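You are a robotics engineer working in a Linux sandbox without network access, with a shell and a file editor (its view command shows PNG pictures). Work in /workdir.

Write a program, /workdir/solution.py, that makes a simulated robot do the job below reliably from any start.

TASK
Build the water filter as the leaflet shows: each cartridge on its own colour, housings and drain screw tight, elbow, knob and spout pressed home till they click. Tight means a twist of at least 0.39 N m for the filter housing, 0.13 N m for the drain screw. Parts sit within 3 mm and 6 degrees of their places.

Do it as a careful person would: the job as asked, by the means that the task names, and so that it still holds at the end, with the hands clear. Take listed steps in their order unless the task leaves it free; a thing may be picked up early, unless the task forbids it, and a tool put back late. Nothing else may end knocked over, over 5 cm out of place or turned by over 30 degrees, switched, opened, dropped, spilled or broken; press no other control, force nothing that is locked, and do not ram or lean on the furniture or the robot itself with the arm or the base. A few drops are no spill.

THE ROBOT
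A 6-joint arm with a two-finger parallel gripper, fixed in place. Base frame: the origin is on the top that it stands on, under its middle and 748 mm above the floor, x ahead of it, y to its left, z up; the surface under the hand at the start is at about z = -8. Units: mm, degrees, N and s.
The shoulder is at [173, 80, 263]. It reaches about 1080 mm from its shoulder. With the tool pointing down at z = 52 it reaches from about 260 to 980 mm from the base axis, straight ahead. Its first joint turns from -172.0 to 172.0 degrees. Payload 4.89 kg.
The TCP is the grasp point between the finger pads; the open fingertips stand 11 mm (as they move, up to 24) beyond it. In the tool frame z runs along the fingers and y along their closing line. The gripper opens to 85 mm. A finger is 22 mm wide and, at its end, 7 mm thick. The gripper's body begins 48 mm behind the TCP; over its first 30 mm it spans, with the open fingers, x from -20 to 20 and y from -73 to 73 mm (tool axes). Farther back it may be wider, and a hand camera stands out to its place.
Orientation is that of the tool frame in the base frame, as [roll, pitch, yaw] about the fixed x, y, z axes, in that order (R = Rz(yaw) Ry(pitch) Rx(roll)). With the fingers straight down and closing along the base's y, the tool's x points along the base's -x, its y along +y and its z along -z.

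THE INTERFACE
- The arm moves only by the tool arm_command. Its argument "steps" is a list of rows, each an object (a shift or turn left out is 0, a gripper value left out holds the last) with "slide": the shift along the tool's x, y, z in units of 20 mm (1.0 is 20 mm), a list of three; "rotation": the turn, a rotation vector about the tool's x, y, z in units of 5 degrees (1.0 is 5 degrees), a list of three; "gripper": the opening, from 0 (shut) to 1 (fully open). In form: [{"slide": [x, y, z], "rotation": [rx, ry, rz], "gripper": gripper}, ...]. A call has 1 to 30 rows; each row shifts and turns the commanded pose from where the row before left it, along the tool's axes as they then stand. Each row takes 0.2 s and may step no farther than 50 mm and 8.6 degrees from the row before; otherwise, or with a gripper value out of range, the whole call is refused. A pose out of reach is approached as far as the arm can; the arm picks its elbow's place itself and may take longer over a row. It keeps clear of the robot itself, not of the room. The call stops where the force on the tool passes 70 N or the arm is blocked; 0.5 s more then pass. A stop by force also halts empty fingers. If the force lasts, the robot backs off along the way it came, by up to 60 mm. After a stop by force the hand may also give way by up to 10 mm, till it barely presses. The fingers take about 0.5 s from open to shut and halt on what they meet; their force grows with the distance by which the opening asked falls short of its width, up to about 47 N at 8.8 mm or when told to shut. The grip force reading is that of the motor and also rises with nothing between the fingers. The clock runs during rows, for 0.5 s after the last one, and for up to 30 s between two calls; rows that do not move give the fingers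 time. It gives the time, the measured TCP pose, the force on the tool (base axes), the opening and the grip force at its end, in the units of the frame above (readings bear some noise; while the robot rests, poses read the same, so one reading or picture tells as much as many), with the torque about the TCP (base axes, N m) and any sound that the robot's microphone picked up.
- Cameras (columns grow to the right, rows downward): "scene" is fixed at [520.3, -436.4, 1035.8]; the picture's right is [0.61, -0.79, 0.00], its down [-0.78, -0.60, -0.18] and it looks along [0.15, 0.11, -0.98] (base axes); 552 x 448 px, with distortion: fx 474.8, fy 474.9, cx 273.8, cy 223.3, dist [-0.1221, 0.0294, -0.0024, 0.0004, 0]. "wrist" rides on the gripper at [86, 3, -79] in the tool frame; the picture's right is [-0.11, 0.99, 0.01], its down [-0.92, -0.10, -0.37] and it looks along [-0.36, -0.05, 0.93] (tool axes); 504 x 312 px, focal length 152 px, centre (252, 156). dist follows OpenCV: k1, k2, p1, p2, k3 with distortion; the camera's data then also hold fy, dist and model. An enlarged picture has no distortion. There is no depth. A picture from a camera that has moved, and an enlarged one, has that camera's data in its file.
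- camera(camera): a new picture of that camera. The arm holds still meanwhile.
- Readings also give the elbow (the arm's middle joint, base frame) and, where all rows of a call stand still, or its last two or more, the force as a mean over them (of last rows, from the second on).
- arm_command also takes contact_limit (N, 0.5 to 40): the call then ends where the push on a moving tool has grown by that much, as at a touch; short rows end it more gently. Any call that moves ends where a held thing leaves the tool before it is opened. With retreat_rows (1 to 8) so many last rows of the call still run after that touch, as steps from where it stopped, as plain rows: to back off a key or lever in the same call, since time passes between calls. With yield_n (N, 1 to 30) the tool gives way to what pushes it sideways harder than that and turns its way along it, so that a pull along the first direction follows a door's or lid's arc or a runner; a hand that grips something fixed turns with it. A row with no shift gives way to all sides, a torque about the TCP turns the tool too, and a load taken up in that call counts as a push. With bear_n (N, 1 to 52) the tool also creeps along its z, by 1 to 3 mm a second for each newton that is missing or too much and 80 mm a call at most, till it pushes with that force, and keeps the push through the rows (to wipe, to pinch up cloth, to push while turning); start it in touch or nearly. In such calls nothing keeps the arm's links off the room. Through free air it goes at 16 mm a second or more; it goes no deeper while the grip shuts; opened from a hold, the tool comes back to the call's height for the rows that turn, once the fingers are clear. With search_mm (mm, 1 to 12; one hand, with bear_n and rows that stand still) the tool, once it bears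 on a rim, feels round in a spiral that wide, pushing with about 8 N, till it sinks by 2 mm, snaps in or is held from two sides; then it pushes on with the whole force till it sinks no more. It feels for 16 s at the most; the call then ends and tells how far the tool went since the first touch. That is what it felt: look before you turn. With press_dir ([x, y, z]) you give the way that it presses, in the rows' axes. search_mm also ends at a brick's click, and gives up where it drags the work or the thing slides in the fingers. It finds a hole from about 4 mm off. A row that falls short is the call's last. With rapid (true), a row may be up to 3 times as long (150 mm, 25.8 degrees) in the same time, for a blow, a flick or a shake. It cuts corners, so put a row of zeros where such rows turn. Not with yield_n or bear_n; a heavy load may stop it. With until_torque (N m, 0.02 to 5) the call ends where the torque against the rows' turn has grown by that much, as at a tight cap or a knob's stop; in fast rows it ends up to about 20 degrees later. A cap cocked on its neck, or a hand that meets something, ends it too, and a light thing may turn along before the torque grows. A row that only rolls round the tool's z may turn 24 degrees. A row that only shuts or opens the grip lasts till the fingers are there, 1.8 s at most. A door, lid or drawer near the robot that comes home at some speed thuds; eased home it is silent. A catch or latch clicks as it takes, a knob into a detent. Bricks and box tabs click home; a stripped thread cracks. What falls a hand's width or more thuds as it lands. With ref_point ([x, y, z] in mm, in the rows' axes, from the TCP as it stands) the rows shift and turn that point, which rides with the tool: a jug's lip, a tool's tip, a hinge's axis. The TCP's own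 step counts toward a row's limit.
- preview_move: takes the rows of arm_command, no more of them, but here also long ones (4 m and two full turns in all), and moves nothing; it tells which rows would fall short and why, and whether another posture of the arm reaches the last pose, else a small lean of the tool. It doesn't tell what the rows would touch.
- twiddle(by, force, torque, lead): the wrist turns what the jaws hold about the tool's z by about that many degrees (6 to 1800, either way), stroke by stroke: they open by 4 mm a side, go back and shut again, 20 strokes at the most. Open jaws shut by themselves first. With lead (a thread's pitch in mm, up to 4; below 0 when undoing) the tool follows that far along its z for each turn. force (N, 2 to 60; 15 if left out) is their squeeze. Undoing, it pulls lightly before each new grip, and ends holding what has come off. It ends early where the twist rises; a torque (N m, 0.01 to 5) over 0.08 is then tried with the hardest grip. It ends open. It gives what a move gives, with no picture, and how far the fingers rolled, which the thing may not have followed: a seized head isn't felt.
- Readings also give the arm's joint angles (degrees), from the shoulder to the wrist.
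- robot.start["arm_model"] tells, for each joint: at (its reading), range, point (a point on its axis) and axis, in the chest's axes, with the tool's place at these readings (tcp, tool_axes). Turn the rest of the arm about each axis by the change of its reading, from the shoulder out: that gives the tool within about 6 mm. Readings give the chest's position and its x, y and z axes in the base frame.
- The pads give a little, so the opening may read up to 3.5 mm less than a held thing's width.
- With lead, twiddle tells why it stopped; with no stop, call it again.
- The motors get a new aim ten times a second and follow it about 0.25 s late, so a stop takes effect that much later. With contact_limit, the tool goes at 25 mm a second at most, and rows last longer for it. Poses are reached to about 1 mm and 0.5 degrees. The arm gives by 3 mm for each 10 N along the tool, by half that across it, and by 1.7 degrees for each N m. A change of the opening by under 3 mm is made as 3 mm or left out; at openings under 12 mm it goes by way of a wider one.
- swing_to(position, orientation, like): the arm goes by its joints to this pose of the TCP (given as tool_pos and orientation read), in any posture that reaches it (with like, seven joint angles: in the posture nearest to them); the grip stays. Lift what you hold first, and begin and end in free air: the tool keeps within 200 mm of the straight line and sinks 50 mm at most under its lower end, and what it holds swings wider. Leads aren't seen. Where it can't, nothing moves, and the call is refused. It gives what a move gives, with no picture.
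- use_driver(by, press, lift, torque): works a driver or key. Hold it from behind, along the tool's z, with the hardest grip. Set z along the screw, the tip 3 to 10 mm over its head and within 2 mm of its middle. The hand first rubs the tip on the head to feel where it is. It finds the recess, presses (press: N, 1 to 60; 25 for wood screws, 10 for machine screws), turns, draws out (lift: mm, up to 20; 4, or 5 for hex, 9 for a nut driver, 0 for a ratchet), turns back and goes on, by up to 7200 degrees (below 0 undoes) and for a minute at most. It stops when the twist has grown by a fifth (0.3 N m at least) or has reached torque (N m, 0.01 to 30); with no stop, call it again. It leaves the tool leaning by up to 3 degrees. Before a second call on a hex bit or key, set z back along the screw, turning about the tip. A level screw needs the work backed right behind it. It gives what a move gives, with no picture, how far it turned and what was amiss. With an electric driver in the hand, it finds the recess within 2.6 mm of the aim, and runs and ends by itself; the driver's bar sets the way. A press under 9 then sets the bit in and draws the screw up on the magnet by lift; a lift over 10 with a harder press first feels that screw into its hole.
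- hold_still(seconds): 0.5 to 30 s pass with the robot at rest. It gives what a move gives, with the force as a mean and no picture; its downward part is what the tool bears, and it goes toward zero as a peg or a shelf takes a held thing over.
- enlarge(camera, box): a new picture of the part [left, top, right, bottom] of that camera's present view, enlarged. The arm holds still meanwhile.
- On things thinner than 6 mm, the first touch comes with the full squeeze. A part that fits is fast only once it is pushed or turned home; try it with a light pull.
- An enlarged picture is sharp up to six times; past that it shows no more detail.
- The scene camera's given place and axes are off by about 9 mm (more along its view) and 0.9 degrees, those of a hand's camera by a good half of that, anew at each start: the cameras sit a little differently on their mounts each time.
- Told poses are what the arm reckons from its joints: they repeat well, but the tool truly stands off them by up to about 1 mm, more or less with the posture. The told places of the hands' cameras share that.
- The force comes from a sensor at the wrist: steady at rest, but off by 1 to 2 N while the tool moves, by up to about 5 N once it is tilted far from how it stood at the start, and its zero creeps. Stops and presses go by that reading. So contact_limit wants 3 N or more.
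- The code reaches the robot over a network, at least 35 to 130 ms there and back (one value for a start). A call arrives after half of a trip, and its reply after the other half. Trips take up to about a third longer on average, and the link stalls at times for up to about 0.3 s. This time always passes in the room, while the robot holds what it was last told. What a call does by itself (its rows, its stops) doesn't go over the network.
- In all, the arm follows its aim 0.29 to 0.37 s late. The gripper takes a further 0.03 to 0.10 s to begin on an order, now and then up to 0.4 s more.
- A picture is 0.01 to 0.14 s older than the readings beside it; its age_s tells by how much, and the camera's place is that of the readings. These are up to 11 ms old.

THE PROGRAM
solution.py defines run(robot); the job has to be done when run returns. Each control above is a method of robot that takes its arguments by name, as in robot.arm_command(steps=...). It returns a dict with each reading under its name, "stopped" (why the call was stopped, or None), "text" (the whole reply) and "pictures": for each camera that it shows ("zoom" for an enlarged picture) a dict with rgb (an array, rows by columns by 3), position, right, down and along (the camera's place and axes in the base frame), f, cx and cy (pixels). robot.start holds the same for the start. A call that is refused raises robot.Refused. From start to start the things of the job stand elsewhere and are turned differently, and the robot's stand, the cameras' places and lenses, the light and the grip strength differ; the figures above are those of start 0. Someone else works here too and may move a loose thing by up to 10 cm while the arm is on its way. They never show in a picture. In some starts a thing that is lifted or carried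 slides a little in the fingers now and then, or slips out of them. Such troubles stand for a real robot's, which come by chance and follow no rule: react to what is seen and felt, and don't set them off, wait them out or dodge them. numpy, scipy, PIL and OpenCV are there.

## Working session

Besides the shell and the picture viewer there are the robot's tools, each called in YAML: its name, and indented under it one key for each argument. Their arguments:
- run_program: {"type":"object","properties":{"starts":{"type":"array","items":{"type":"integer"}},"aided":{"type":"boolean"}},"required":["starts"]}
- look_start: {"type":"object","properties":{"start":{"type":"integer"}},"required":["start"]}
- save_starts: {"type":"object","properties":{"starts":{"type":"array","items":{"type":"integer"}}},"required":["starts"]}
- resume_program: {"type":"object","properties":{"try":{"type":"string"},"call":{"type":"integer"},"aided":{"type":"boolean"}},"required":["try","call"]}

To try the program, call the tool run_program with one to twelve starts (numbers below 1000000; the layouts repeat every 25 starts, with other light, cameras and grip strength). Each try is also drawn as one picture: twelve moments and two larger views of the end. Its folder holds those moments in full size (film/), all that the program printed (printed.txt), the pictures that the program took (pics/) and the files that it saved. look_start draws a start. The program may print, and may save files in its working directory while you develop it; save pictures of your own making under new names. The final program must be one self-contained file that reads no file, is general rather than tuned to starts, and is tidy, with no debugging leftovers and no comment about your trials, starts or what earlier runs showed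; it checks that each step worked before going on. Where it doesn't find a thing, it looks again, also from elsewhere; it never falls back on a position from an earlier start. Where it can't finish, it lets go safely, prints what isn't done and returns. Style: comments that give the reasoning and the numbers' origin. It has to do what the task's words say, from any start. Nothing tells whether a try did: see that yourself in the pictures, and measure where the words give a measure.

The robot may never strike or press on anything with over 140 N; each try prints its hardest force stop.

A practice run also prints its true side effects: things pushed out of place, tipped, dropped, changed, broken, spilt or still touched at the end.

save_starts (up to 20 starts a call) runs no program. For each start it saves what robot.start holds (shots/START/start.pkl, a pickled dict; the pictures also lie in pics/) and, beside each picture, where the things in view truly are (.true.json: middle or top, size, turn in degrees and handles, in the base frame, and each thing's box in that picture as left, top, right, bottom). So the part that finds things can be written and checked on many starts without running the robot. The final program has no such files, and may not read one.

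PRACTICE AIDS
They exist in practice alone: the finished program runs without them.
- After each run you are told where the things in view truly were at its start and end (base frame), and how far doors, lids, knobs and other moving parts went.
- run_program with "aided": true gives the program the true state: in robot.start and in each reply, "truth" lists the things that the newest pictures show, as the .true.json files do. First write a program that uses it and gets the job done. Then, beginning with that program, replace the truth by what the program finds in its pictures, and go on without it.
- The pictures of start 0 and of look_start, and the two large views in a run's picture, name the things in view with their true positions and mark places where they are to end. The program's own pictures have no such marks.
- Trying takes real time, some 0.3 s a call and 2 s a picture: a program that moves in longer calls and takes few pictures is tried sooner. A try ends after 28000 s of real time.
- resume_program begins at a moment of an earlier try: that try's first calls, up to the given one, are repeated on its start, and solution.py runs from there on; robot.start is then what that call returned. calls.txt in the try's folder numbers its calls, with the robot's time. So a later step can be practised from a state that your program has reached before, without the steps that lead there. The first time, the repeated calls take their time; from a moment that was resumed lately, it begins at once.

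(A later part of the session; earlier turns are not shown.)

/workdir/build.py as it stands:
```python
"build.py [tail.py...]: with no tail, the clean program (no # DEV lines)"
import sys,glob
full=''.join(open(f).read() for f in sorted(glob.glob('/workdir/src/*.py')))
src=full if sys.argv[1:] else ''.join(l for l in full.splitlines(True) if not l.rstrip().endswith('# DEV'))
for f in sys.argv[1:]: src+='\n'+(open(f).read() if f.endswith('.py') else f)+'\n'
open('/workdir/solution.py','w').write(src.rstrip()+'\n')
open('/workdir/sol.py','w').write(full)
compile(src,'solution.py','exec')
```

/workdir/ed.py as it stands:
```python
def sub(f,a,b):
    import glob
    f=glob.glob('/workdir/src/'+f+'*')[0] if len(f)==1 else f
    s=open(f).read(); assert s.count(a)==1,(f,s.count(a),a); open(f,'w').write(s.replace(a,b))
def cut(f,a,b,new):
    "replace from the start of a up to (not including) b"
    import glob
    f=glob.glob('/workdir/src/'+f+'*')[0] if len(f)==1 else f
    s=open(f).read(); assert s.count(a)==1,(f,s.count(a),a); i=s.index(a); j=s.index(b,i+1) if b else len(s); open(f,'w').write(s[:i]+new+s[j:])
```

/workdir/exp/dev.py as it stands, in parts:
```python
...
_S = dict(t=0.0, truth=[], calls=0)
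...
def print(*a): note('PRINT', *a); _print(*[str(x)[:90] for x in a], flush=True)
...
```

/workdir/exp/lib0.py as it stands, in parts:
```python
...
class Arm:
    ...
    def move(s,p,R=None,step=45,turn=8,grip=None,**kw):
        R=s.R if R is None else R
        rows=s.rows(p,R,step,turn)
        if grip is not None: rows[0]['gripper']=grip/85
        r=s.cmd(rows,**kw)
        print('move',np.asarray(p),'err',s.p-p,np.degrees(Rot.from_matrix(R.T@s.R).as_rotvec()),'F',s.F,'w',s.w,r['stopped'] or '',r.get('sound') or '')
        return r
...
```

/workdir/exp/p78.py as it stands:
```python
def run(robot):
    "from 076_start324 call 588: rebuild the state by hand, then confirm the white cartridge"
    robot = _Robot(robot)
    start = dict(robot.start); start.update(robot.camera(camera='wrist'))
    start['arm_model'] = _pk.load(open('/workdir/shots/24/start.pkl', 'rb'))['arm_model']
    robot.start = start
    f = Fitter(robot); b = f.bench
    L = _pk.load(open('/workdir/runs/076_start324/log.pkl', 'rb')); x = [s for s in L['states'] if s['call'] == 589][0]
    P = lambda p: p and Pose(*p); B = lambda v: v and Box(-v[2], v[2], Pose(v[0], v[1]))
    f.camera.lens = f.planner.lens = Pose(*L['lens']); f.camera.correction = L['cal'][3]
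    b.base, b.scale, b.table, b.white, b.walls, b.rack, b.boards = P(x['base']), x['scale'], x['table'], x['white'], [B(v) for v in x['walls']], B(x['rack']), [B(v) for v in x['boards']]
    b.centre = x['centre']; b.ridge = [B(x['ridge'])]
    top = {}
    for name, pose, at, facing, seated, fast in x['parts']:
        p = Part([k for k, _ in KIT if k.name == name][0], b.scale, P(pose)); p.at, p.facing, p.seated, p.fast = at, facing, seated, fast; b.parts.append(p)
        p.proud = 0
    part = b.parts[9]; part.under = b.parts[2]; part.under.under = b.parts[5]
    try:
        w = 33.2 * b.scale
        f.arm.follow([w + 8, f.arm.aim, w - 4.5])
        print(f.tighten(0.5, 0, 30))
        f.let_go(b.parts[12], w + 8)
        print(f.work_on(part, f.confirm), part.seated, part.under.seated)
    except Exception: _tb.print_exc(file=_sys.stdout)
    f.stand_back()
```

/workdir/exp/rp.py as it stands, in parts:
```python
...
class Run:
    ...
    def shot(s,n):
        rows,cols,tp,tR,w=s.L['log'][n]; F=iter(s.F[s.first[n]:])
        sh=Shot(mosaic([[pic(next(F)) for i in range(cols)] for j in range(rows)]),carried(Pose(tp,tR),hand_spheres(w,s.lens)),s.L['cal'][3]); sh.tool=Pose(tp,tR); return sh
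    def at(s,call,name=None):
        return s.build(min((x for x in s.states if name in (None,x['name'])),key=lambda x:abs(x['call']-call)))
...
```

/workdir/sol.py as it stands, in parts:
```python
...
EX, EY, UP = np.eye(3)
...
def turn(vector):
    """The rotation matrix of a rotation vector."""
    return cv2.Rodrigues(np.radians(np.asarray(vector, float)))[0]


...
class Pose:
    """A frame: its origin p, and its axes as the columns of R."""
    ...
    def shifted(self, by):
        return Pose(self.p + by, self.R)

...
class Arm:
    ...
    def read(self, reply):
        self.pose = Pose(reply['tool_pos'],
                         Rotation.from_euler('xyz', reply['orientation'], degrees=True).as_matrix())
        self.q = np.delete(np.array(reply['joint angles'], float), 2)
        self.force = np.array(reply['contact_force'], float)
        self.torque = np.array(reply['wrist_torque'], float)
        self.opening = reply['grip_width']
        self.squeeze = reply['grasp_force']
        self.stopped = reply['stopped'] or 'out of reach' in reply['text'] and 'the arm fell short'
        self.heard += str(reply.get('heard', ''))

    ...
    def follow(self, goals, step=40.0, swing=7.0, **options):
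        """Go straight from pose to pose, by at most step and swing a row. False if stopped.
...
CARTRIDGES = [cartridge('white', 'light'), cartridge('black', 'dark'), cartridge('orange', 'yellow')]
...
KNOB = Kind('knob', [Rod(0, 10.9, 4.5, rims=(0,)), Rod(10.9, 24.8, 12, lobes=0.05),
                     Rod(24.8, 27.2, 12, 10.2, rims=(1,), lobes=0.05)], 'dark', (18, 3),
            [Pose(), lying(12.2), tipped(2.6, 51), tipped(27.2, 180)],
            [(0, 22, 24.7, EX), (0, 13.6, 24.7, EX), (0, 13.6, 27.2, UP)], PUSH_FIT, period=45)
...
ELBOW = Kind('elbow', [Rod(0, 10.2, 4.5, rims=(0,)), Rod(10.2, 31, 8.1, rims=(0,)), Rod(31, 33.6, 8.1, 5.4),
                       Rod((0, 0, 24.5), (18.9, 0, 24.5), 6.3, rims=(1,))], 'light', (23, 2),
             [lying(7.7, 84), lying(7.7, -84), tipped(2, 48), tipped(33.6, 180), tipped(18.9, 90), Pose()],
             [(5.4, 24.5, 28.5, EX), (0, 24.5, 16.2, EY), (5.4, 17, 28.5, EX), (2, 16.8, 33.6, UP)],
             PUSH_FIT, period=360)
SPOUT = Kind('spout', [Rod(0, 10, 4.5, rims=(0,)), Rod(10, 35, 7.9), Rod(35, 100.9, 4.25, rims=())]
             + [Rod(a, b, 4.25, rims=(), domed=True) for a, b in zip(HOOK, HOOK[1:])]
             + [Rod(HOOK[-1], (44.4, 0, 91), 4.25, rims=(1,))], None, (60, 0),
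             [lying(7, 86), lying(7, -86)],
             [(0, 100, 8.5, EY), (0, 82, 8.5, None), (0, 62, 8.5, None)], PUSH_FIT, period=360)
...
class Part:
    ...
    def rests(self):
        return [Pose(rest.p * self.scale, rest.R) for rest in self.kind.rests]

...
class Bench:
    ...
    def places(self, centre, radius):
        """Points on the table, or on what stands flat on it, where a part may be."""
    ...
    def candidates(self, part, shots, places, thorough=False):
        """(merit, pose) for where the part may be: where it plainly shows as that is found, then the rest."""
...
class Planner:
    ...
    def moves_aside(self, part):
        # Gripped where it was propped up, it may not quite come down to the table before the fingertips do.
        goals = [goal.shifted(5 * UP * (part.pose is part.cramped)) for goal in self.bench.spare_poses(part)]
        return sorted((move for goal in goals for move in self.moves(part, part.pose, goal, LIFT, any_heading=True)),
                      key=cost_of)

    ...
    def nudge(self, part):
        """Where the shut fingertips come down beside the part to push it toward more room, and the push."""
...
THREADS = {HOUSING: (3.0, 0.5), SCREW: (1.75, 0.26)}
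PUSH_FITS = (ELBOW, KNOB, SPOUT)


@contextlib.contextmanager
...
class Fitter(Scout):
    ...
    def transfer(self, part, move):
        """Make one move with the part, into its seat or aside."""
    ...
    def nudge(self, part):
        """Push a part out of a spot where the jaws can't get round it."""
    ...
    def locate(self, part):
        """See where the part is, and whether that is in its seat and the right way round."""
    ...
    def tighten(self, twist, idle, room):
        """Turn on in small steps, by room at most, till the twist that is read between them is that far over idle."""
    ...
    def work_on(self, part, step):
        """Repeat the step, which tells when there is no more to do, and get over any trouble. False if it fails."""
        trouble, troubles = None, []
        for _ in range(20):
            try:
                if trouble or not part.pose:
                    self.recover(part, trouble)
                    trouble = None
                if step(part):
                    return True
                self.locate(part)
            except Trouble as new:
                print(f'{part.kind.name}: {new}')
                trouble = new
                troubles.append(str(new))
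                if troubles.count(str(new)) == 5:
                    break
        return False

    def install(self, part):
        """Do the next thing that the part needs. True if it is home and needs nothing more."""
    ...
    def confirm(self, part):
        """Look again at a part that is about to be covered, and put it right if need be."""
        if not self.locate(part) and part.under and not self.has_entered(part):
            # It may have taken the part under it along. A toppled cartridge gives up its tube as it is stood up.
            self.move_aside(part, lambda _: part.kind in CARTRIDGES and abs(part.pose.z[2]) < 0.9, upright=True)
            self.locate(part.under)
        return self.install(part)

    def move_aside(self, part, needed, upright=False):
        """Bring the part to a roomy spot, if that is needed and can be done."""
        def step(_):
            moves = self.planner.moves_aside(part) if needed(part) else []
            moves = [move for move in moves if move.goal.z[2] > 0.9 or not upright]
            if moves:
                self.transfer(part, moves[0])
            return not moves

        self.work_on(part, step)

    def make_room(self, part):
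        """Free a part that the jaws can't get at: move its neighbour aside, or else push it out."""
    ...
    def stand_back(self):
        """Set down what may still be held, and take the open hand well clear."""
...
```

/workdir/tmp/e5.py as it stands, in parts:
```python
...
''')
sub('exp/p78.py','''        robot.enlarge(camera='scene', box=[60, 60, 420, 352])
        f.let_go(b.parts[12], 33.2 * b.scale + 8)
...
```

resume_program:
  try: "076_start324"
  call: 578

```text
start 324: the program ran to its end; ended at 5368 s after 4019 calls; force stops 0; side effects: none; picture: runs/084_start324/film.png
truly, at the start (base frame, mm): filter base middle [672.0, -302.0, 22.0], turned -54.0 degrees; seal ring middle [490.0, -330.0, 14.0], turned 128.0 degrees; core tube middle [797.0, -616.0, 57.0], turned -144.0 degrees; sediment cartridge middle [671.0, -89.0, 45.0], turned -123.0 degrees; seal ring middle [557.0, -391.0, 14.0], turned -36.0 degrees; core tube middle [844.0, -561.0, 57.0], turned 154.0 degrees; carbon cartridge middle [604.0, 5.0, 45.0], turned -33.0 degrees; seal ring middle [619.0, -458.0, 14.0], turned 141.0 degrees; core tube middle [890.0, -506.0, 57.0], turned -92.0 degrees; resin cartridge middle [422.0, 39.0, 45.0], turned -104.0 degrees; filter housing middle [308.0, -299.0, 27.0], turned -171.0 degrees; filter housing middle [414.0, -158.0, 27.0], turned -30.0 degrees; filter housing middle [568.0, -137.0, 27.0], turned 24.0 degrees; inlet elbow middle [554.0, -502.0, 6.0], turned -55.0 degrees; drain screw middle [524.0, -448.0, 11.0], turned 41.0 degrees; flow knob middle [672.0, -598.0, 13.0], turned 61.0 degrees
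truly, at the end (base frame, mm): filter base middle [673.0, -303.0, 22.0], turned -55.0 degrees; seal ring middle [644.0, -216.0, 31.0], turned 144.0 degrees; sediment cartridge middle [551.0, -188.0, 18.0], turned 120.0 degrees; carbon cartridge middle [695.0, -288.0, 88.0], turned -43.0 degrees; seal ring middle [695.0, -287.0, 31.0], turned 156.0 degrees; core tube middle [550.0, -188.0, 17.0], turned 120.0 degrees; resin cartridge middle [745.0, -359.0, 88.0], turned -133.0 degrees; filter housing middle [695.0, -288.0, 98.0], turned 162.0 degrees; filter housing middle [745.0, -359.0, 98.0], turned -123.0 degrees; filter housing middle [505.0, 3.0, 28.0], turned -66.0 degrees; inlet elbow middle [554.0, -502.0, 6.0], turned -55.0 degrees; drain screw middle [524.0, -448.0, 11.0], turned 41.0 degrees; flow knob middle [672.0, -598.0, 13.0], turned 61.0 degrees; filter spout middle [934.0, -422.0, 76.0], turned 95.0 degrees
True
white cartridge: it is nowhere to be seen
core tube: it is not where it was
core tube: it is nowhere to be seen
core tube: it is nowhere to be seen
core tube: it is not where it was
core tube: it is not where it was
core tube: it is nowhere to be seen
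core tube: it is nowhere to be seen
core tube: it is nowhere to be seen
white cartridge: the part under it is missing
core tube: no way to grip it
core tube: no way to grip it
core tube: no way to grip it
core tube: no way to grip it
core tube: no way to grip it
white cartridge: the part under it is missing
core tube: no way to grip it
core tube: no way to grip it
core tube: no way to grip it
core tube: no way to grip it
core tube: no way to grip it
white cartridge: the part under it is missing
core tube: no way to grip it
core tube: no way to grip it
core tube: no way to grip it
core tube: no way to grip it
core tube: no way to grip it
white cartridge: the part under it is missing
core tube: no way to grip it
core tube: no way to grip it
core tube: no way to grip it
core tube: no way to grip it
core tube: no way to grip it
white cartridge: the part under it is missing
False False False
```

```bash
cd /workdir; cut -c1-150 runs/084_start324/notes.txt | head -120
```

```text
608 #3     lean [-7.3  4.7 22.9] [ 695.4 -287.8  173.8] [-0.1 -0.3  0.1] 93.6
609 #4     lean [-7.5  5.2 28.5] [ 695.4 -287.7  173.8] [-0.1  0.2  0. ] 93.8
610 #5     lean [-9.5  6.2 33.3] [ 695.4 -287.7  173.7] [-0.1  0.2 -0. ] 93.1
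611 #6     twist -163.3 0.13 [-9.5  6.  34.3] [ 695.4 -287.7  173.7]
612 #7     twist -161.9 0.4 [-11.    6.6  33. ] [ 695.4 -287.8  173.7]
613 #8     twist -160.4 0.74 [-11.2   4.8  31.2] [ 695.4 -287.7  173.7]
614 #9 PRINT True
618 #12   match white cartridge 1 0.02 [0.3 0.  0.6] 0.4 
618 #14   base 0.51 [-0.3 -0.3 -0. ] 0.16 [ 672.8 -303.6   -2.1]
624 #20   rival 0.17 0.35 [-8.3 -5.6  3.4]
624 #20   match white cartridge 2 0.35 [-4.   3.6 -0.4] 10.2 
633 #30   candidate white cartridge 0.29 [ 674.5 -328.5   54.8] -0.06866667108525192
659 #38   match white cartridge 2 0.10 [ 0.4 -1.3  0.8] 2.3 
659 #38   candidate white cartridge 0.27 [ 580.2 -178.7   38.6] 0.9438979421044381
663 #44   rival 0.18 0.29 [ 1.7  0.7 -1.6]
663 #44   match white cartridge 2 0.29 [-4.2 -0.5 -1.4] 9.5 
663 #44   candidate white cartridge 0.25 [ 540.2 -195.8   29. ] 0.7603824090503319
669 #51   match white cartridge 2 0.27 [1.2 0.3 3.4] 1.3 
669 #51   candidate white cartridge 0.24 [ 612.4 -265.6   80.4] 0.020265341618366614
674 #57   rival 0.07 0.22 [14.5  7.4  3.7]
674 #57   match white cartridge 2 0.22 [13.7  5.6 -0.6] 0.8 
674 #57   candidate white cartridge 0.24 [ 662.7 -314.4   75.5] 0.9999997909692577
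678 #63   rival 0.08 0.24 [ 1.7 10.9  0.4]
678 #63   match white cartridge 2 0.24 [-2.2  8.7 -1.8] 8.4 
695 #109   candidate white cartridge 0.37 [506.4   0.2  42.7] -0.120086669088188
732 #115   match white cartridge 2 0.30 [-0.3  0.9  0.6] 0.9 
732 #115   candidate white cartridge 0.26 [510.3   0.7  18.7] -6.433763671656184e-05
736 #121   rival 0.20 0.31 [ 5.2  8.8 -3.5]
736 #121   match white cartridge 2 0.31 [ 7.9  6.  -2.7] 1.9 
736 #121   candidate white cartridge 0.25 [ 566.3 -227.3   88.7] 0.999887473667664
744 #127   match white cartridge 2 0.21 [0.6 1.6 1.1] 1.7 
744 #127   candidate white cartridge 0.24 [489.2  -3.7  18.7] 0.0003597446484980381
752 #133   match white cartridge 2 0.29 [ 1.1  0.4 -1.5] 1.6 
752 #133   candidate white cartridge 0.24 [ 524.  -193.6   44.9] 0.9999998662329297
757 #139   rival 0.15 0.23 [11.1  2.3  0.5]
757 #139   match white cartridge 2 0.23 [16.9  5.4 -0.1] 8.0 
757 #139   candidate white cartridge 0.24 [ 600.  -204.7   49.3] -0.0003733924746762722
763 #145   match white cartridge 2 0.24 [ 0.7 -0.8 -2. ] 3.0 
771 #151   match housing 2 0.05 [-0.1  0.5  1.7] 1.0 
782 #164   candidate housing 0.45 [505.3   2.3  27.6] -0.0005593159798326416
789 #170   match housing 2 0.62 [-0.1  0.3 -0.5] 0.5 
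789 #170 PRINT white cartridge: it is nowhere to be seen
790 #173   hidden white cartridge
790 #174   base 0.49 [ 0.1  0.5 -0. ] 0.31 [ 672.9 -303.1   -2.1]
796 #180   match white cartridge 2 0.21 [ 1.2  1.1 -3.1] 1.5 
805 #192   candidate white cartridge 0.70 [ 551.6 -187.7   19. ] 0.0018075651225491424
814 #202   match white cartridge 2 0.65 [-0.3 -0.3 -0.3] 0.6 
814 #202   sits [-76.7 -60.2 -70.1] lean 89.3 yaw 0.0
818 #209   match white cartridge 2 0.72 [-0.3  0.  -0.2] 1.3 
818 #209   sits [-76.8 -60.4 -70.3] lean 89.4 yaw 0.0
818 #210   match core tube 1 0.29 [1.1 0.8 0.9] 1.4 
818 #211   base 0.62 [-0.6  0.1  0. ] 0.16 [ 672.3 -303.1   -2.1]
824 #217   rival 0.23 0.31 [ 0.   0.  -1.3]
824 #217   match core tube 2 0.31 [3.  4.6 0.4] 4.9 
832 #227   candidate core tube 0.48 [ 752.7 -303.3   56.5] 0.9999999482226305
839 #234   rival 0.21 0.48 [-3.4  4.7  0.6]
839 #234     tried 0.48 0.49 [ 0.2 -0.  -0.1] 0.889385245386756 True
839 #234   match core tube 2 0.48 [-7.8  7.2 -0.1] 0.8 
839 #234   candidate core tube 0.46 [ 760.4 -309.    52.7] 0.9999998161981475
845 #240   rival 0.16 0.28 [ 0.8 -8.5  1.9]
845 #240   match core tube 2 0.28 [-3.5 -5.5 -1.4] 6.5 
845 #240   candidate core tube 0.34 [ 756.6 -302.4   56.1] 0.9999930323782422
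872 #247   match core tube 2 0.06 [ 1.5 -0.6  1.2] 2.1 
872 #247   candidate core tube 0.33 [ 718.8 -310.6   83.3] 0.9999995761601763
876 #253   rival 0.18 0.33 [ 3.2  7.1 -1.6]
876 #253   match core tube 2 0.33 [ 6.9 11.3 -0.8] 3.6 
876 #253   candidate core tube 0.30 [ 694.2 -337.4   83. ] 0.8195888533708975
882 #259   match core tube 2 0.19 [-0.8  0.2  3. ] 0.9 
882 #259   candidate core tube 0.29 [ 544.3 -206.5   41. ] 0.95452422209269
891 #266   match core tube 2 0.13 [1.2 0.3 0.9] 1.3 
906 #311   candidate core tube 0.30 [1151.  -239.2   -2.5] 0.12146154845990717
952 #320   match core tube 2 0.24 [-2.8 -1.7  1.6] 6.9 
952 #320   candidate core tube 0.30 [ 527.4 -196.    60.2] 0.9816611502411232
960 #327   rival 0.11 0.26 [ -8.7 -11.3   2.4]
960 #327   match core tube 2 0.26 [-0.7 -3.6 -1.4] 10.9 
960 #327   candidate core tube 0.27 [ 913.6 -425.    67.7] 0.9901174701644652
968 #333   match core tube 2 0.12 [-0.3  0.8 -1.5] 0.6 
968 #333   candidate core tube 0.27 [1118.5 -185.1   -8. ] 0.10423569022195694
974 #339   rival 0.09 0.20 [ -8.8 -14.6   2.8]
974 #339   match core tube 2 0.20 [ -2.3 -11.2  -0.7] 5.5 
974 #339   candidate core tube 0.23 [710.1 -29.3  52.7] 0.9999996956095436
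982 #346   rival 0.10 0.17 [ 2.5 15.6  1.2]
982 #346   match core tube 2 0.17 [ 2.5  7.7 -0.6] 5.6 
982 #346   candidate core tube 0.22 [ 731.4 -287.5   83.3] 0.9999992834104071
987 #352   match core tube 2 0.23 [ 0.5  4.2 -0.8] 1.7 
987 #352   sits [123.7  35.7 -27. ] lean 0.8 yaw 0.0
987 #352   plan az 208 tilt 50 -> az 210 tilt 50 cost 27 29 [ 644.2 -215.7   28.6]
999 #356   match core tube 1 0.20 [-1.7 -0.6 -0. ] 0.0 
999 #356 PRINT core tube: it is not where it was
1005 #363   rival 0.15 0.24 [  6.7 -10.4  -3.5]
1005 #363   match core tube 2 0.24 [  6.4 -18.2  -1.3] 8.5 
1014 #374   candidate core tube 0.32 [ 690.6 -222.1   35.4] -0.00022116805853168213
1044 #380   rival 0.21 0.29 [ 1.9  3.9 -1.2]
1044 #380   match core tube 2 0.29 [ 1.5  1.6 -7.6] 1.9 
1044 #380   candidate core tube 0.32 [ 630.9 -220.8   83.9] 0.7676811983495349
1048 #386   match core tube 2 0.17 [-0.5 -1.4  0.2] 2.0 
1048 #386   candidate core tube 0.31 [ 708.2 -366.8   83.3] 0.9999998382881612
1053 #392   match core tube 2 0.14 [-0.7  0.   1.2] 1.1 
1053 #392   candidate core tube 0.30 [ 734.8 -423.3   35.5] 3.356561651274432e-05
1058 #399   match core tube 2 0.13 [-0.5 -1.   2. ] 3.6 
1058 #399   candidate core tube 0.29 [ 752.7 -419.2   52.7] 0.9999999100110529
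1064 #405   rival 0.10 0.32 [-15.1  -3.6   3. ]
1064 #405   match core tube 2 0.32 [-20.3   9.2   1.4] 10.3 
1064 #405   candidate core tube 0.29 [ 728.1 -294.1   76.4] 0.9410730448482262
1069 #411   rival 0.11 0.26 [-0.1  6.9 -1.7]
1069 #411   match core tube 2 0.26 [ 2.9 15.5  1.7] 10.2 
1084 #455   candidate core tube 0.30 [ 728.9 -578.7   61.2] 0.751831474825832
1122 #462   rival 0.15 0.33 [ -2.2 -14.9  -0.4]
1122 #462   match core tube 2 0.33 [  1.1 -23.2  -6.9] 10.7 
1122 #462   candidate core tube 0.29 [ 927.3 -424.8   56.5] 0.9999996758199424
1133 #469   match core tube 2 0.19 [-3.4  0.6  2.5] 0.6 
1133 #469   candidate core tube 0.28 [ 714.5 -381.3   35.5] -6.654720256624584e-05
1141 #477   match core tube 2 0.32 [ 0.2 -0.3  0.2] 2.2 
1141 #477   candidate core tube 0.26 [1119.1 -186.    -7.7] -0.01850713572922839
1148 #483   candidate core tube 0.25 [ 953.2 -460.8   31.9] 0.02421544697473759
1154 #490   match core tube 2 0.20 [ 1.   0.2 -2.2] 0.6 
1154 #490   candidate core tube 0.24 [ 517.5 -201.    43.4] 0.9370140076871852
1162 #497   match core tube 2 0.13 [ 1.4 -1.9 -0.1] 1.9 
1162 #497 PRINT core tube: it is nowhere to be seen
1170 #504   rival 0.13 0.26 [  4.  -13.6   1.6]
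```

```bash
cd /workdir && for d in runs/0{32,33,48,59,61,62,63,67,68,76}_*; do if grep -q "is built" $d/printed.txt; then tail -1 $d/calls.txt | awk '{printf "%d ",$2}'; fi; done | tr ' ' '\n' | sort -n | tr '\n' ' '; cat > tmp/e6.py <<'E'
from ed import *
sub('i','''            # It may have taken the part under it along. A toppled cartridge gives up its tube as it is stood up.
            self.move_aside(part, lambda _: part.kind in CARTRIDGES and abs(part.pose.z[2]) < 0.9, upright=True)
            self.locate(part.under)
        return self.install(part)

    def move_aside(self, part, needed, upright=False):
''','''            # It may have taken the part under it along.
            if part.kind in CARTRIDGES and abs(part.pose.z[2]) < 0.9:
                self.stand_up(part)
                return False
            self.locate(part.under)
        return self.install(part)

    def stand_up(self, part):
        """Stand a toppled cartridge on a roomy spot; a tube that is still in it slides out on the way."""
        moves = [move for move in self.planner.moves_aside(part) if move.goal.z[2] > 0.9]
        if moves:
            self.transfer(part, moves[0])
        else:
            self.make_room(part)

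    def move_aside(self, part, needed):
''')
sub('i','''            moves = [move for move in moves if move.goal.z[2] > 0.9 or not upright]
''','')
sub('i','''PUSH_FITS = (ELBOW, KNOB, SPOUT)
''','''PUSH_FITS = (ELBOW, KNOB, SPOUT)
PATIENCE = 3600.0  # the job takes some 20 minutes; after three times that, the next trouble ends it
''')
sub('i','''                if troubles.count(str(new)) == 5:
''','''                if troubles.count(str(new)) == 5 or self.arm.time > PATIENCE:
''')
sub('b','''        self.opening = reply['grip_width']
        self.squeeze = reply['grasp_force']
''','''        self.time, self.opening, self.squeeze = reply['time'], reply['grip_width'], reply['grasp_force']
''')
E
PYTHONPATH=. python3 tmp/e6.py && python3 build.py exp/dev.py && cat > exp/k5.py <<'E'
from rp import *
import time
R=Run('076_start324')
f,a,x=R.at(591,'find'); part=a[0]; b=f.bench; print(f.arm.time)
shots=[R.shot(n) for n in (105,106,107)]
b.parts[11].pose=b.parts[11].pose.shifted(np.array([505,3,27.5])-b.parts[11].middle)
part.pose=next(b.candidates(part,shots,b.places(part.middle,170)))[1]; part.seated=False
t=time.time()
print([(round(m.cost),m.goal.z[2]) for m in f.planner.moves_aside(part)],time.time()-t)
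tool,push=f.planner.nudge(part); print(push,time.time()-t)
part.pose=part.pose.shifted(push*(1-7/np.linalg.norm(push)))
print([(round(m.cost),round(m.goal.z[2]),m.goal.p) for m in f.planner.moves_aside(part)],time.time()-t)
E
python3 exp/k5.py
```

```text
1073 1122 1157 1192 1223 1226 1233 1256 1258 1262 1265 1270 1273 1276 1278 1278 1281 1295 1296 1302 1303 1315 1316 1322 1327 1336 1343 1344 1350 1353 1356 1362 1384 1393 1395 1403 1422 1427 1438 1442 1452 1455 1458 1483 1490 1501 1508 1508 1531 1539 1576 1629 1865 1903 0.0
  candidate white cartridge 0.66 [ 550.9 -187.6   18.6] 0.0028814086842079128
[] 0.09811592102050781
  nudge -43 [55.  95.3  0. ] az 150 tilt -30
[55.  95.3  0. ] 2.246195077896118
[(3, 0, array([ 387.8, -386.5,   18.7])), (3, 0, array([ 435. , -467.7,   18.7])), (3, 0, array([ 378.1, -394. ,   18.7])), (3, 0, array([ 411.3, -380.2,   18.7])), (3, 0, array([ 444.7, -460.2,   18.7])), (3, 0, array([ 411.5, -474.1,   18.7])), (4, 0, array([ 366. , -415.1,   18.7])), (4, 0, array([ 434.8, -386.4,   18.7])), (4, 0, array([ 456.8, -439.1,   18.7])), (4, 0, array([ 388. , -467.8,   18.7])), (4, 0, array([ 366.1, -439.4,   18.7])), (4, 0, array([ 452. , -403.5,   18.7])), (10, 1, array([ 411.4, -427.2,   -2.1])), (10, 1, array([ 411.4, -427.2,   -2.1])), (10, 1, array([ 411.4, -427.2,   -2.1])), (10, 1, array([ 411.4, -427.2,   -2.1])), (11, 1, array([ 411.4, -427.2,   -2.1])), (11, 1, array([ 411.4, -427.2,   -2.1])), (11, 1, array([ 411.4, -427.2,   -2.1])), (11, 1, array([ 411.4, -427.2,   -2.1])), (11, 1, array([ 411.4, -427.2,   -2.1])), (11, 1, array([ 411.4, -427.2,   -2.1])), (11, 1, array([ 411.4, -427.2,   -2.1])), (12, 1, array([ 411.4, -427.2,   -2.1]))] 9.580550909042358
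```

```bash
cd /workdir && python3 - <<'E'
from ed import *
sub('exp/p78.py','''        f.arm.follow([w + 8, f.arm.aim, w - 4.5])
        print(f.tighten(0.5, 0, 30))
''','''        b.parts[11].pose = b.parts[11].pose.shifted(np.array([505, 3, 27.5]) - b.parts[11].middle)
        part.pose = Pose(R=turn(UP * 30)) @ part.rests()[1]; part.pose = part.pose.shifted(np.array([551, -187.6, 18.6]) - part.middle)
        read = f.arm.read
        def capped(reply):
            read(reply)
            if _S['calls'] > 330: raise KeyError('cap')
        f.arm.read = capped
''')
sub('exp/p78.py','''    f.stand_back()
''','''    f.arm.read = read
    f.stand_back()
''')
sub('exp/p78.py','_tb.print_exc(file=_sys.stdout)','_tb.print_exc(limit=-2, file=_sys.stdout)')
E
python3 build.py exp/dev.py exp/p78.py
```

```text
(no output)
```

resume_program:
  try: "076_start324"
  call: 578

```text
start 324: the program ran to its end; ended at 831 s after 243 calls; force stops 0; side effects: none; picture: runs/085_start324/film.png
truly, at the start (base frame, mm): filter base middle [672.0, -302.0, 22.0], turned -54.0 degrees; seal ring middle [490.0, -330.0, 14.0], turned 128.0 degrees; core tube middle [797.0, -616.0, 57.0], turned -144.0 degrees; sediment cartridge middle [671.0, -89.0, 45.0], turned -123.0 degrees; seal ring middle [557.0, -391.0, 14.0], turned -36.0 degrees; core tube middle [844.0, -561.0, 57.0], turned 154.0 degrees; carbon cartridge middle [604.0, 5.0, 45.0], turned -33.0 degrees; seal ring middle [619.0, -458.0, 14.0], turned 141.0 degrees; core tube middle [890.0, -506.0, 57.0], turned -92.0 degrees; resin cartridge middle [422.0, 39.0, 45.0], turned -104.0 degrees; filter housing middle [308.0, -299.0, 27.0], turned -171.0 degrees; filter housing middle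 [414.0, -158.0, 27.0], turned -30.0 degrees; filter housing middle [568.0, -137.0, 27.0], turned 24.0 degrees; inlet elbow middle [554.0, -502.0, 6.0], turned -55.0 degrees; drain screw middle [524.0, -448.0, 11.0], turned 41.0 degrees; flow knob middle [672.0, -598.0, 13.0], turned 61.0 degrees
truly, at the end (base frame, mm): filter base middle [673.0, -303.0, 22.0], turned -55.0 degrees; seal ring middle [644.0, -216.0, 31.0], turned 144.0 degrees; sediment cartridge middle [645.0, -216.0, 88.0], turned 27.0 degrees; seal ring middle [746.0, -358.0, 31.0], turned -22.0 degrees; carbon cartridge middle [695.0, -287.0, 88.0], turned -43.0 degrees; seal ring middle [695.0, -287.0, 31.0], turned 156.0 degrees; core tube middle [644.0, -216.0, 84.0], turned 59.0 degrees; resin cartridge middle [746.0, -359.0, 88.0], turned -133.0 degrees; filter housing middle [695.0, -287.0, 98.0], turned 168.0 degrees; filter housing middle [746.0, -359.0, 98.0], turned -122.0 degrees; filter housing middle [505.0, 3.0, 28.0], turned -66.0 degrees; inlet elbow middle [554.0, -502.0, 6.0], turned -55.0 degrees; drain screw middle [524.0, -448.0, 11.0], turned 41.0 degrees; flow knob middle [672.0, -598.0, 13.0], turned 61.0 degrees; filter spout middle [934.0, -422.0, 76.0], turned 95.0 degrees
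True True True
```

```bash
cd /workdir; cut -c1-130 runs/085_start324/notes.txt | grep -v "rival\|tried" | head -110
```

```text
613 #9   match white cartridge 2 0.80 [ 0.2 -0.   0.1] 0.1 
613 #9   sits [-77.2 -60.5 -70.1] lean 89.9 yaw 0.0
613 #15   nudge -43 [55.  95.3  0. ] az 150 tilt -30
622 #19   match white cartridge 1 0.80 [-0.5 -0.4  0.3] 0.3 
645 #33   match white cartridge 2 0.23 [ 0.7  0.6 -0.2] 1.7 
653 #44   candidate white cartridge 0.77 [ 614.  -108.9   18.7] -0.0021399307233932745
659 #50   match white cartridge 2 0.82 [ 0. -0.  0.] 0.8 
659 #50   sits [-105.5   36.2  -70.1] lean 89.2 yaw 0.0
663 #56   match white cartridge 2 0.71 [-0.3  0.1 -0.4] 0.2 
663 #56   sits [-105.8   36.   -70.6] lean 89.4 yaw 0.0
663 #116   plan az 193 tilt -40 -> az 120 tilt 51 cost 8 10 [ 411.7 -426.8   -2.1]
679 #119   match white cartridge 1 0.77 [ 0.4 -0.3  0.3] 0.3 
689 #123   gripped 41.0 41.5 [-2.1  1.   0.7] 95.7
689 #124   match white cartridge 1 0.73 [-1.4 -0.4  0.4] 0.8 
690 #125   weight 0.2 0.07
697 #128     HEARD thud
698 #130   in hand 0.73 0.83 aside 1.8 [-0.4  0.4  1.6] [-0.2  0.5 -0.9]  
710 #139   match white cartridge 2 0.76 [-0.2 -0.8 -0.1] 0.5 
710 #139   sits [  38.7 -313.2  -44. ] lean 0.5 yaw 0.0
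715 #145   match white cartridge 2 0.75 [0.2 0.1 0. ] 0.3 
715 #145   sits [  38.7 -313.   -44. ] lean 0.6 yaw 0.0
715 #146   hidden core tube
715 #148   base 0.54 [-0.6 -0.3 -0. ] 0.08 [ 672.5 -303.7   -2.1]
723 #154   match core tube 2 0.27 [-0.8  8.2 -1.1] 11.8 
732 #165   candidate core tube 0.45 [711.4 -79.    4.9] -0.00023654694516125343
740 #171   match core tube 2 0.63 [ 0.5 -0.2  1.5] 1.6 
740 #171   sits [-73.1 134.  -77. ] lean 88.4 yaw 0.0
740 #171   plan az -41 tilt 40 -> az 150 tilt -52 cost 16 17 [ 644.3 -216.4   28.6]
746 #175   match core tube 1 0.71 [-1.1  1.7  0.1] 0.8 
755 #179   gripped 14.0 14.1 [-1.5 -0.1  0.6] 95.8
755 #180   match core tube 1 0.58 [ 1.3 -1.4  0.1] 0.1 
757 #181   weight 1.5 0.20
766 #185   in hand 0.45 0.73 aside 3.2 [-1.1  0.2  2.7] [-0.1 -3.3  0.2]  
766 #187   base 0.62 [ 0.8  0.2 -0. ] 0.06 [ 673.2 -303.5   -2.1]
766 #188   guide 0.69 [-0.1  0.4  0. ]
769 #191   over [ 0.5  0.2 14.9] 0.0
772 #192   down [ 1.2 -0.2 -0.3] [-2.6  0.   1.4] stopped in row 11: the force on the tool
776 #195   match core tube 1 0.68 [-0.4 -0.   0.8] 0.2 
776 #195   sits [-0.3 -0.4  0.8] lean 0.2 yaw 0.0
776 #195   sits [-0.3 -0.4  0.8] lean 0.2 yaw 0.0
776 #195   proud 0.8
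783 #201   match white cartridge 2 0.76 [-0.  -0.3  0.1] 0.3 
783 #201   sits [  38.4 -313.3  -43.9] lean 0.5 yaw 0.0
787 #207   match white cartridge 2 0.75 [-0.1  0.   0.1] 0.1 
787 #207   sits [  38.3 -313.3  -43.9] lean 0.5 yaw 0.0
787 #208   hidden core tube
787 #209   base 0.69 [-0.6 -0.2 -0. ] 0.04 [ 672.5 -303.3   -2.1]
794 #215   match core tube 2 0.61 [ 0.4  0.6 -0.3] 0.1 
794 #215   sits [-0.4  0.6 -0.3] lean 0.1 yaw 0.0
794 #215   sits [-0.4  0.6 -0.3] lean 0.1 yaw 0.0
794 #215   proud -0.3
794 #215   plan az 122 tilt 0 -> az 150 tilt 1 cost 1 2 [ 644.2 -216.1   41.8]
802 #219   match white cartridge 1 0.85 [-0.5  0.7  0.3] 0.2 
808 #223   gripped 41.8 41.5 [-0.4  0.8 -0.1] 94.9
808 #224   match white cartridge 1 0.85 [0.3 0.  0.2] 0.3 
810 #225   weight 0.9 0.10
814 #228   in hand 0.83 0.77 aside 2.1 [-1.6  0.   0.5] [-0.3 -0.9 -0.1]  
814 #230   base 0.68 [ 0.3 -0.1 -0. ] 0.01 [ 672.9 -303.4   -2.1]
814 #231   guide 0.50 [0.1 0.3 0. ]
817 #234   over [ 0.2 -0.1 99.4] -0.6
825 #237   down [ 0.3 -0.3  0.5] [-0.7  0.9  0.7] stopped in row 8: the force on the tool 
828 #240   match white cartridge 1 0.75 [-0.8 -0.   1.8] 0.6 
828 #240   sits [-0.4 -0.9  1.8] lean 0.6 yaw 0.0
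828 #240   sits [-0.4 -0.9  1.8] lean 0.6 yaw 0.0
828 #240   proud 1.8
828 #241   match white cartridge 1 0.76 [-0.8 -0.   1.8] 0.6 
828 #241   sits [-0.4 -0.9  1.8] lean 0.6 yaw 0.0
828 #241   sits [-0.4 -0.9  1.8] lean 0.6 yaw 0.0
828 #241   proud 1.8
828 #241 PRINT True True True
```

```bash
cd /workdir && python3 build.py && python3 exp/lint.py; wc -l solution.py; awk 'length>120' solution.py | head; grep -n "DEV\|note(\|open(" solution.py | head; cp solution.py tmp/clean_086.py; rm -rf tmp/src_086; cp -r src tmp/src_086; diff -r tmp/src_076 src | grep -v "^---" | cut -c1-150
```

```text
unused in red_scores {'_solids'}
unused def run
never read {'_'} undefined set()
attrs never read set()
long [] trailing [] 2639
2638 solution.py
diff -r tmp/src_076/b_arm.py src/b_arm.py
142,143c142
<         self.opening = reply['grip_width']
<         self.squeeze = reply['grasp_force']
>         self.time, self.opening, self.squeeze = reply['time'], reply['grip_width'], reply['grasp_force']
diff -r tmp/src_076/e_search.py src/e_search.py
59,60c59,60
<         """Its pose, and those that it may have swung round into or, if so allowed, leant over into."""
<         pose, hooked = self.pose, self.kind is SPOUT and self.pose.z[2] > 0.9
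>         """Its pose, and those that it may have swung or rolled into or, if so allowed, leant over into."""
>         pose, spins = self.pose, [0]
62c62,65
<         spins = range(-18, 19, 9 if leaning else 2) if hooked else [0]
>         if self.kind is SPOUT and pose.z[2] > 0.9:
>             spins = range(-18, 19, 9 if leaning else 2)
>         elif self.kind is KNOB and abs(pose.z[2]) < 0.9:
>             spins = range(-20, 21, 5)
64a68,74
> 
>     def tumbles(self):
>         """All the poses in which it can rest with its core where that is now."""
>         core, floor = self.scale * self.kind.core[0] * UP, (self.pose @ self.shape.skin)[:, 2].min()
>         poses = [Pose(R=turn(UP * yaw)) @ rest @ Pose(R=turn(UP * roll)) for rest in self.rests()
>                  for yaw in range(0, 360, 10) for roll in ((0, 15, 30) if self.kind is KNOB else (0,))]
>         return [pose.shifted(np.r_[(self.pose @ core - pose @ core)[:2], floor]) for pose in poses]
diff -r tmp/src_076/h_scout.py src/h_scout.py
138a139,144
>         if spread == LOOSE and part.kind in (SCREW, ELBOW, KNOB) and max(share, rival) < CERTAIN:
>             # From afar a small part is little more than a spot of its tone, so it may well lie another way.
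>             # Among so many poses chance makes up more of an outline, so more of it has to show.
>             tumbled = seek(shape, part.tumbles(), shifts, shots, spread, solids)
>             if share_of(tumbled) > max(rival, (LIKELY + CERTAIN) / 2):
>                 other, rival = tumbled
189a196,201
> 
>     def find_neighbours(self, part, spot):
>         """See whether the other loose parts round that spot have been knocked away."""
>         for other in self.bench.parts:
>             if other is not part and other.pose and not other.seated and dist(other.middle[:2], spot[:2]) < 200:
>                 self.find(other)
diff -r tmp/src_076/i_job.py src/i_job.py
9a10
> PATIENCE = 3600.0  # the job takes some 20 minutes; after three times that, the next trouble ends it
52c53
<         if dist(motion @ tool.p, tool.p) > 6:
>         if dist(motion @ tool.p, tool.p) > 6 or angle_between(motion.z, UP) > 4:
293a295,297
>                     if part.pose:
>                         # It may have fallen to where a neighbour is still thought to be.
>                         self.find_neighbours(part, part.middle)
376c380
<                 regrip(0)
>                 regrip(width - 4.5)
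400c404,405
<         # and more where it reaches far.
>         # and more where it reaches far. The hardest grip comes only with that: it chatters, and would shake a
>         # base that stands free, with the bare cartridges on it.
402,405c407,409
<             missing = 70 * twist - arm.force[2]
<             if missing > 3:
<                 arm.shift(-0.3 * missing * UP, step=4)
<                 note('    lean', arm.force, arm.pose.p)  # DEV
>             missing = max(70 * twist - arm.force[2], 0)
>             arm.follow([arm.aim.shifted(-0.3 * missing * UP), 0], step=4)
>             note('    lean', arm.force, arm.pose.p, arm.torque, arm.squeeze)  # DEV
459,460c463
<             near = [other for other in bench.parts if other is not part and other.pose and not other.seated
<                     and dist(other.middle[:2], arm.pose.p[:2]) < 200]
>             spot = arm.pose.p
462,463c465
<             for other in near:
<                 self.find(other)
>             self.find_neighbours(part, spot)
484c486
<                 if troubles.count(str(new)) == 5:
>                 if troubles.count(str(new)) == 5 or self.arm.time > PATIENCE:
513c515,520
<         self.locate(part)
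>         if not self.locate(part) and part.under and not self.has_entered(part):
>             # It may have taken the part under it along.
>             if part.kind in CARTRIDGES and abs(part.pose.z[2]) < 0.9:
>                 self.stand_up(part)
>                 return False
>             self.locate(part.under)
514a522,529
> 
>     def stand_up(self, part):
>         """Stand a toppled cartridge on a roomy spot; a tube that is still in it slides out on the way."""
>         moves = [move for move in self.planner.moves_aside(part) if move.goal.z[2] > 0.9]
>         if moves:
>             self.transfer(part, moves[0])
>         else:
>             self.make_room(part)
```

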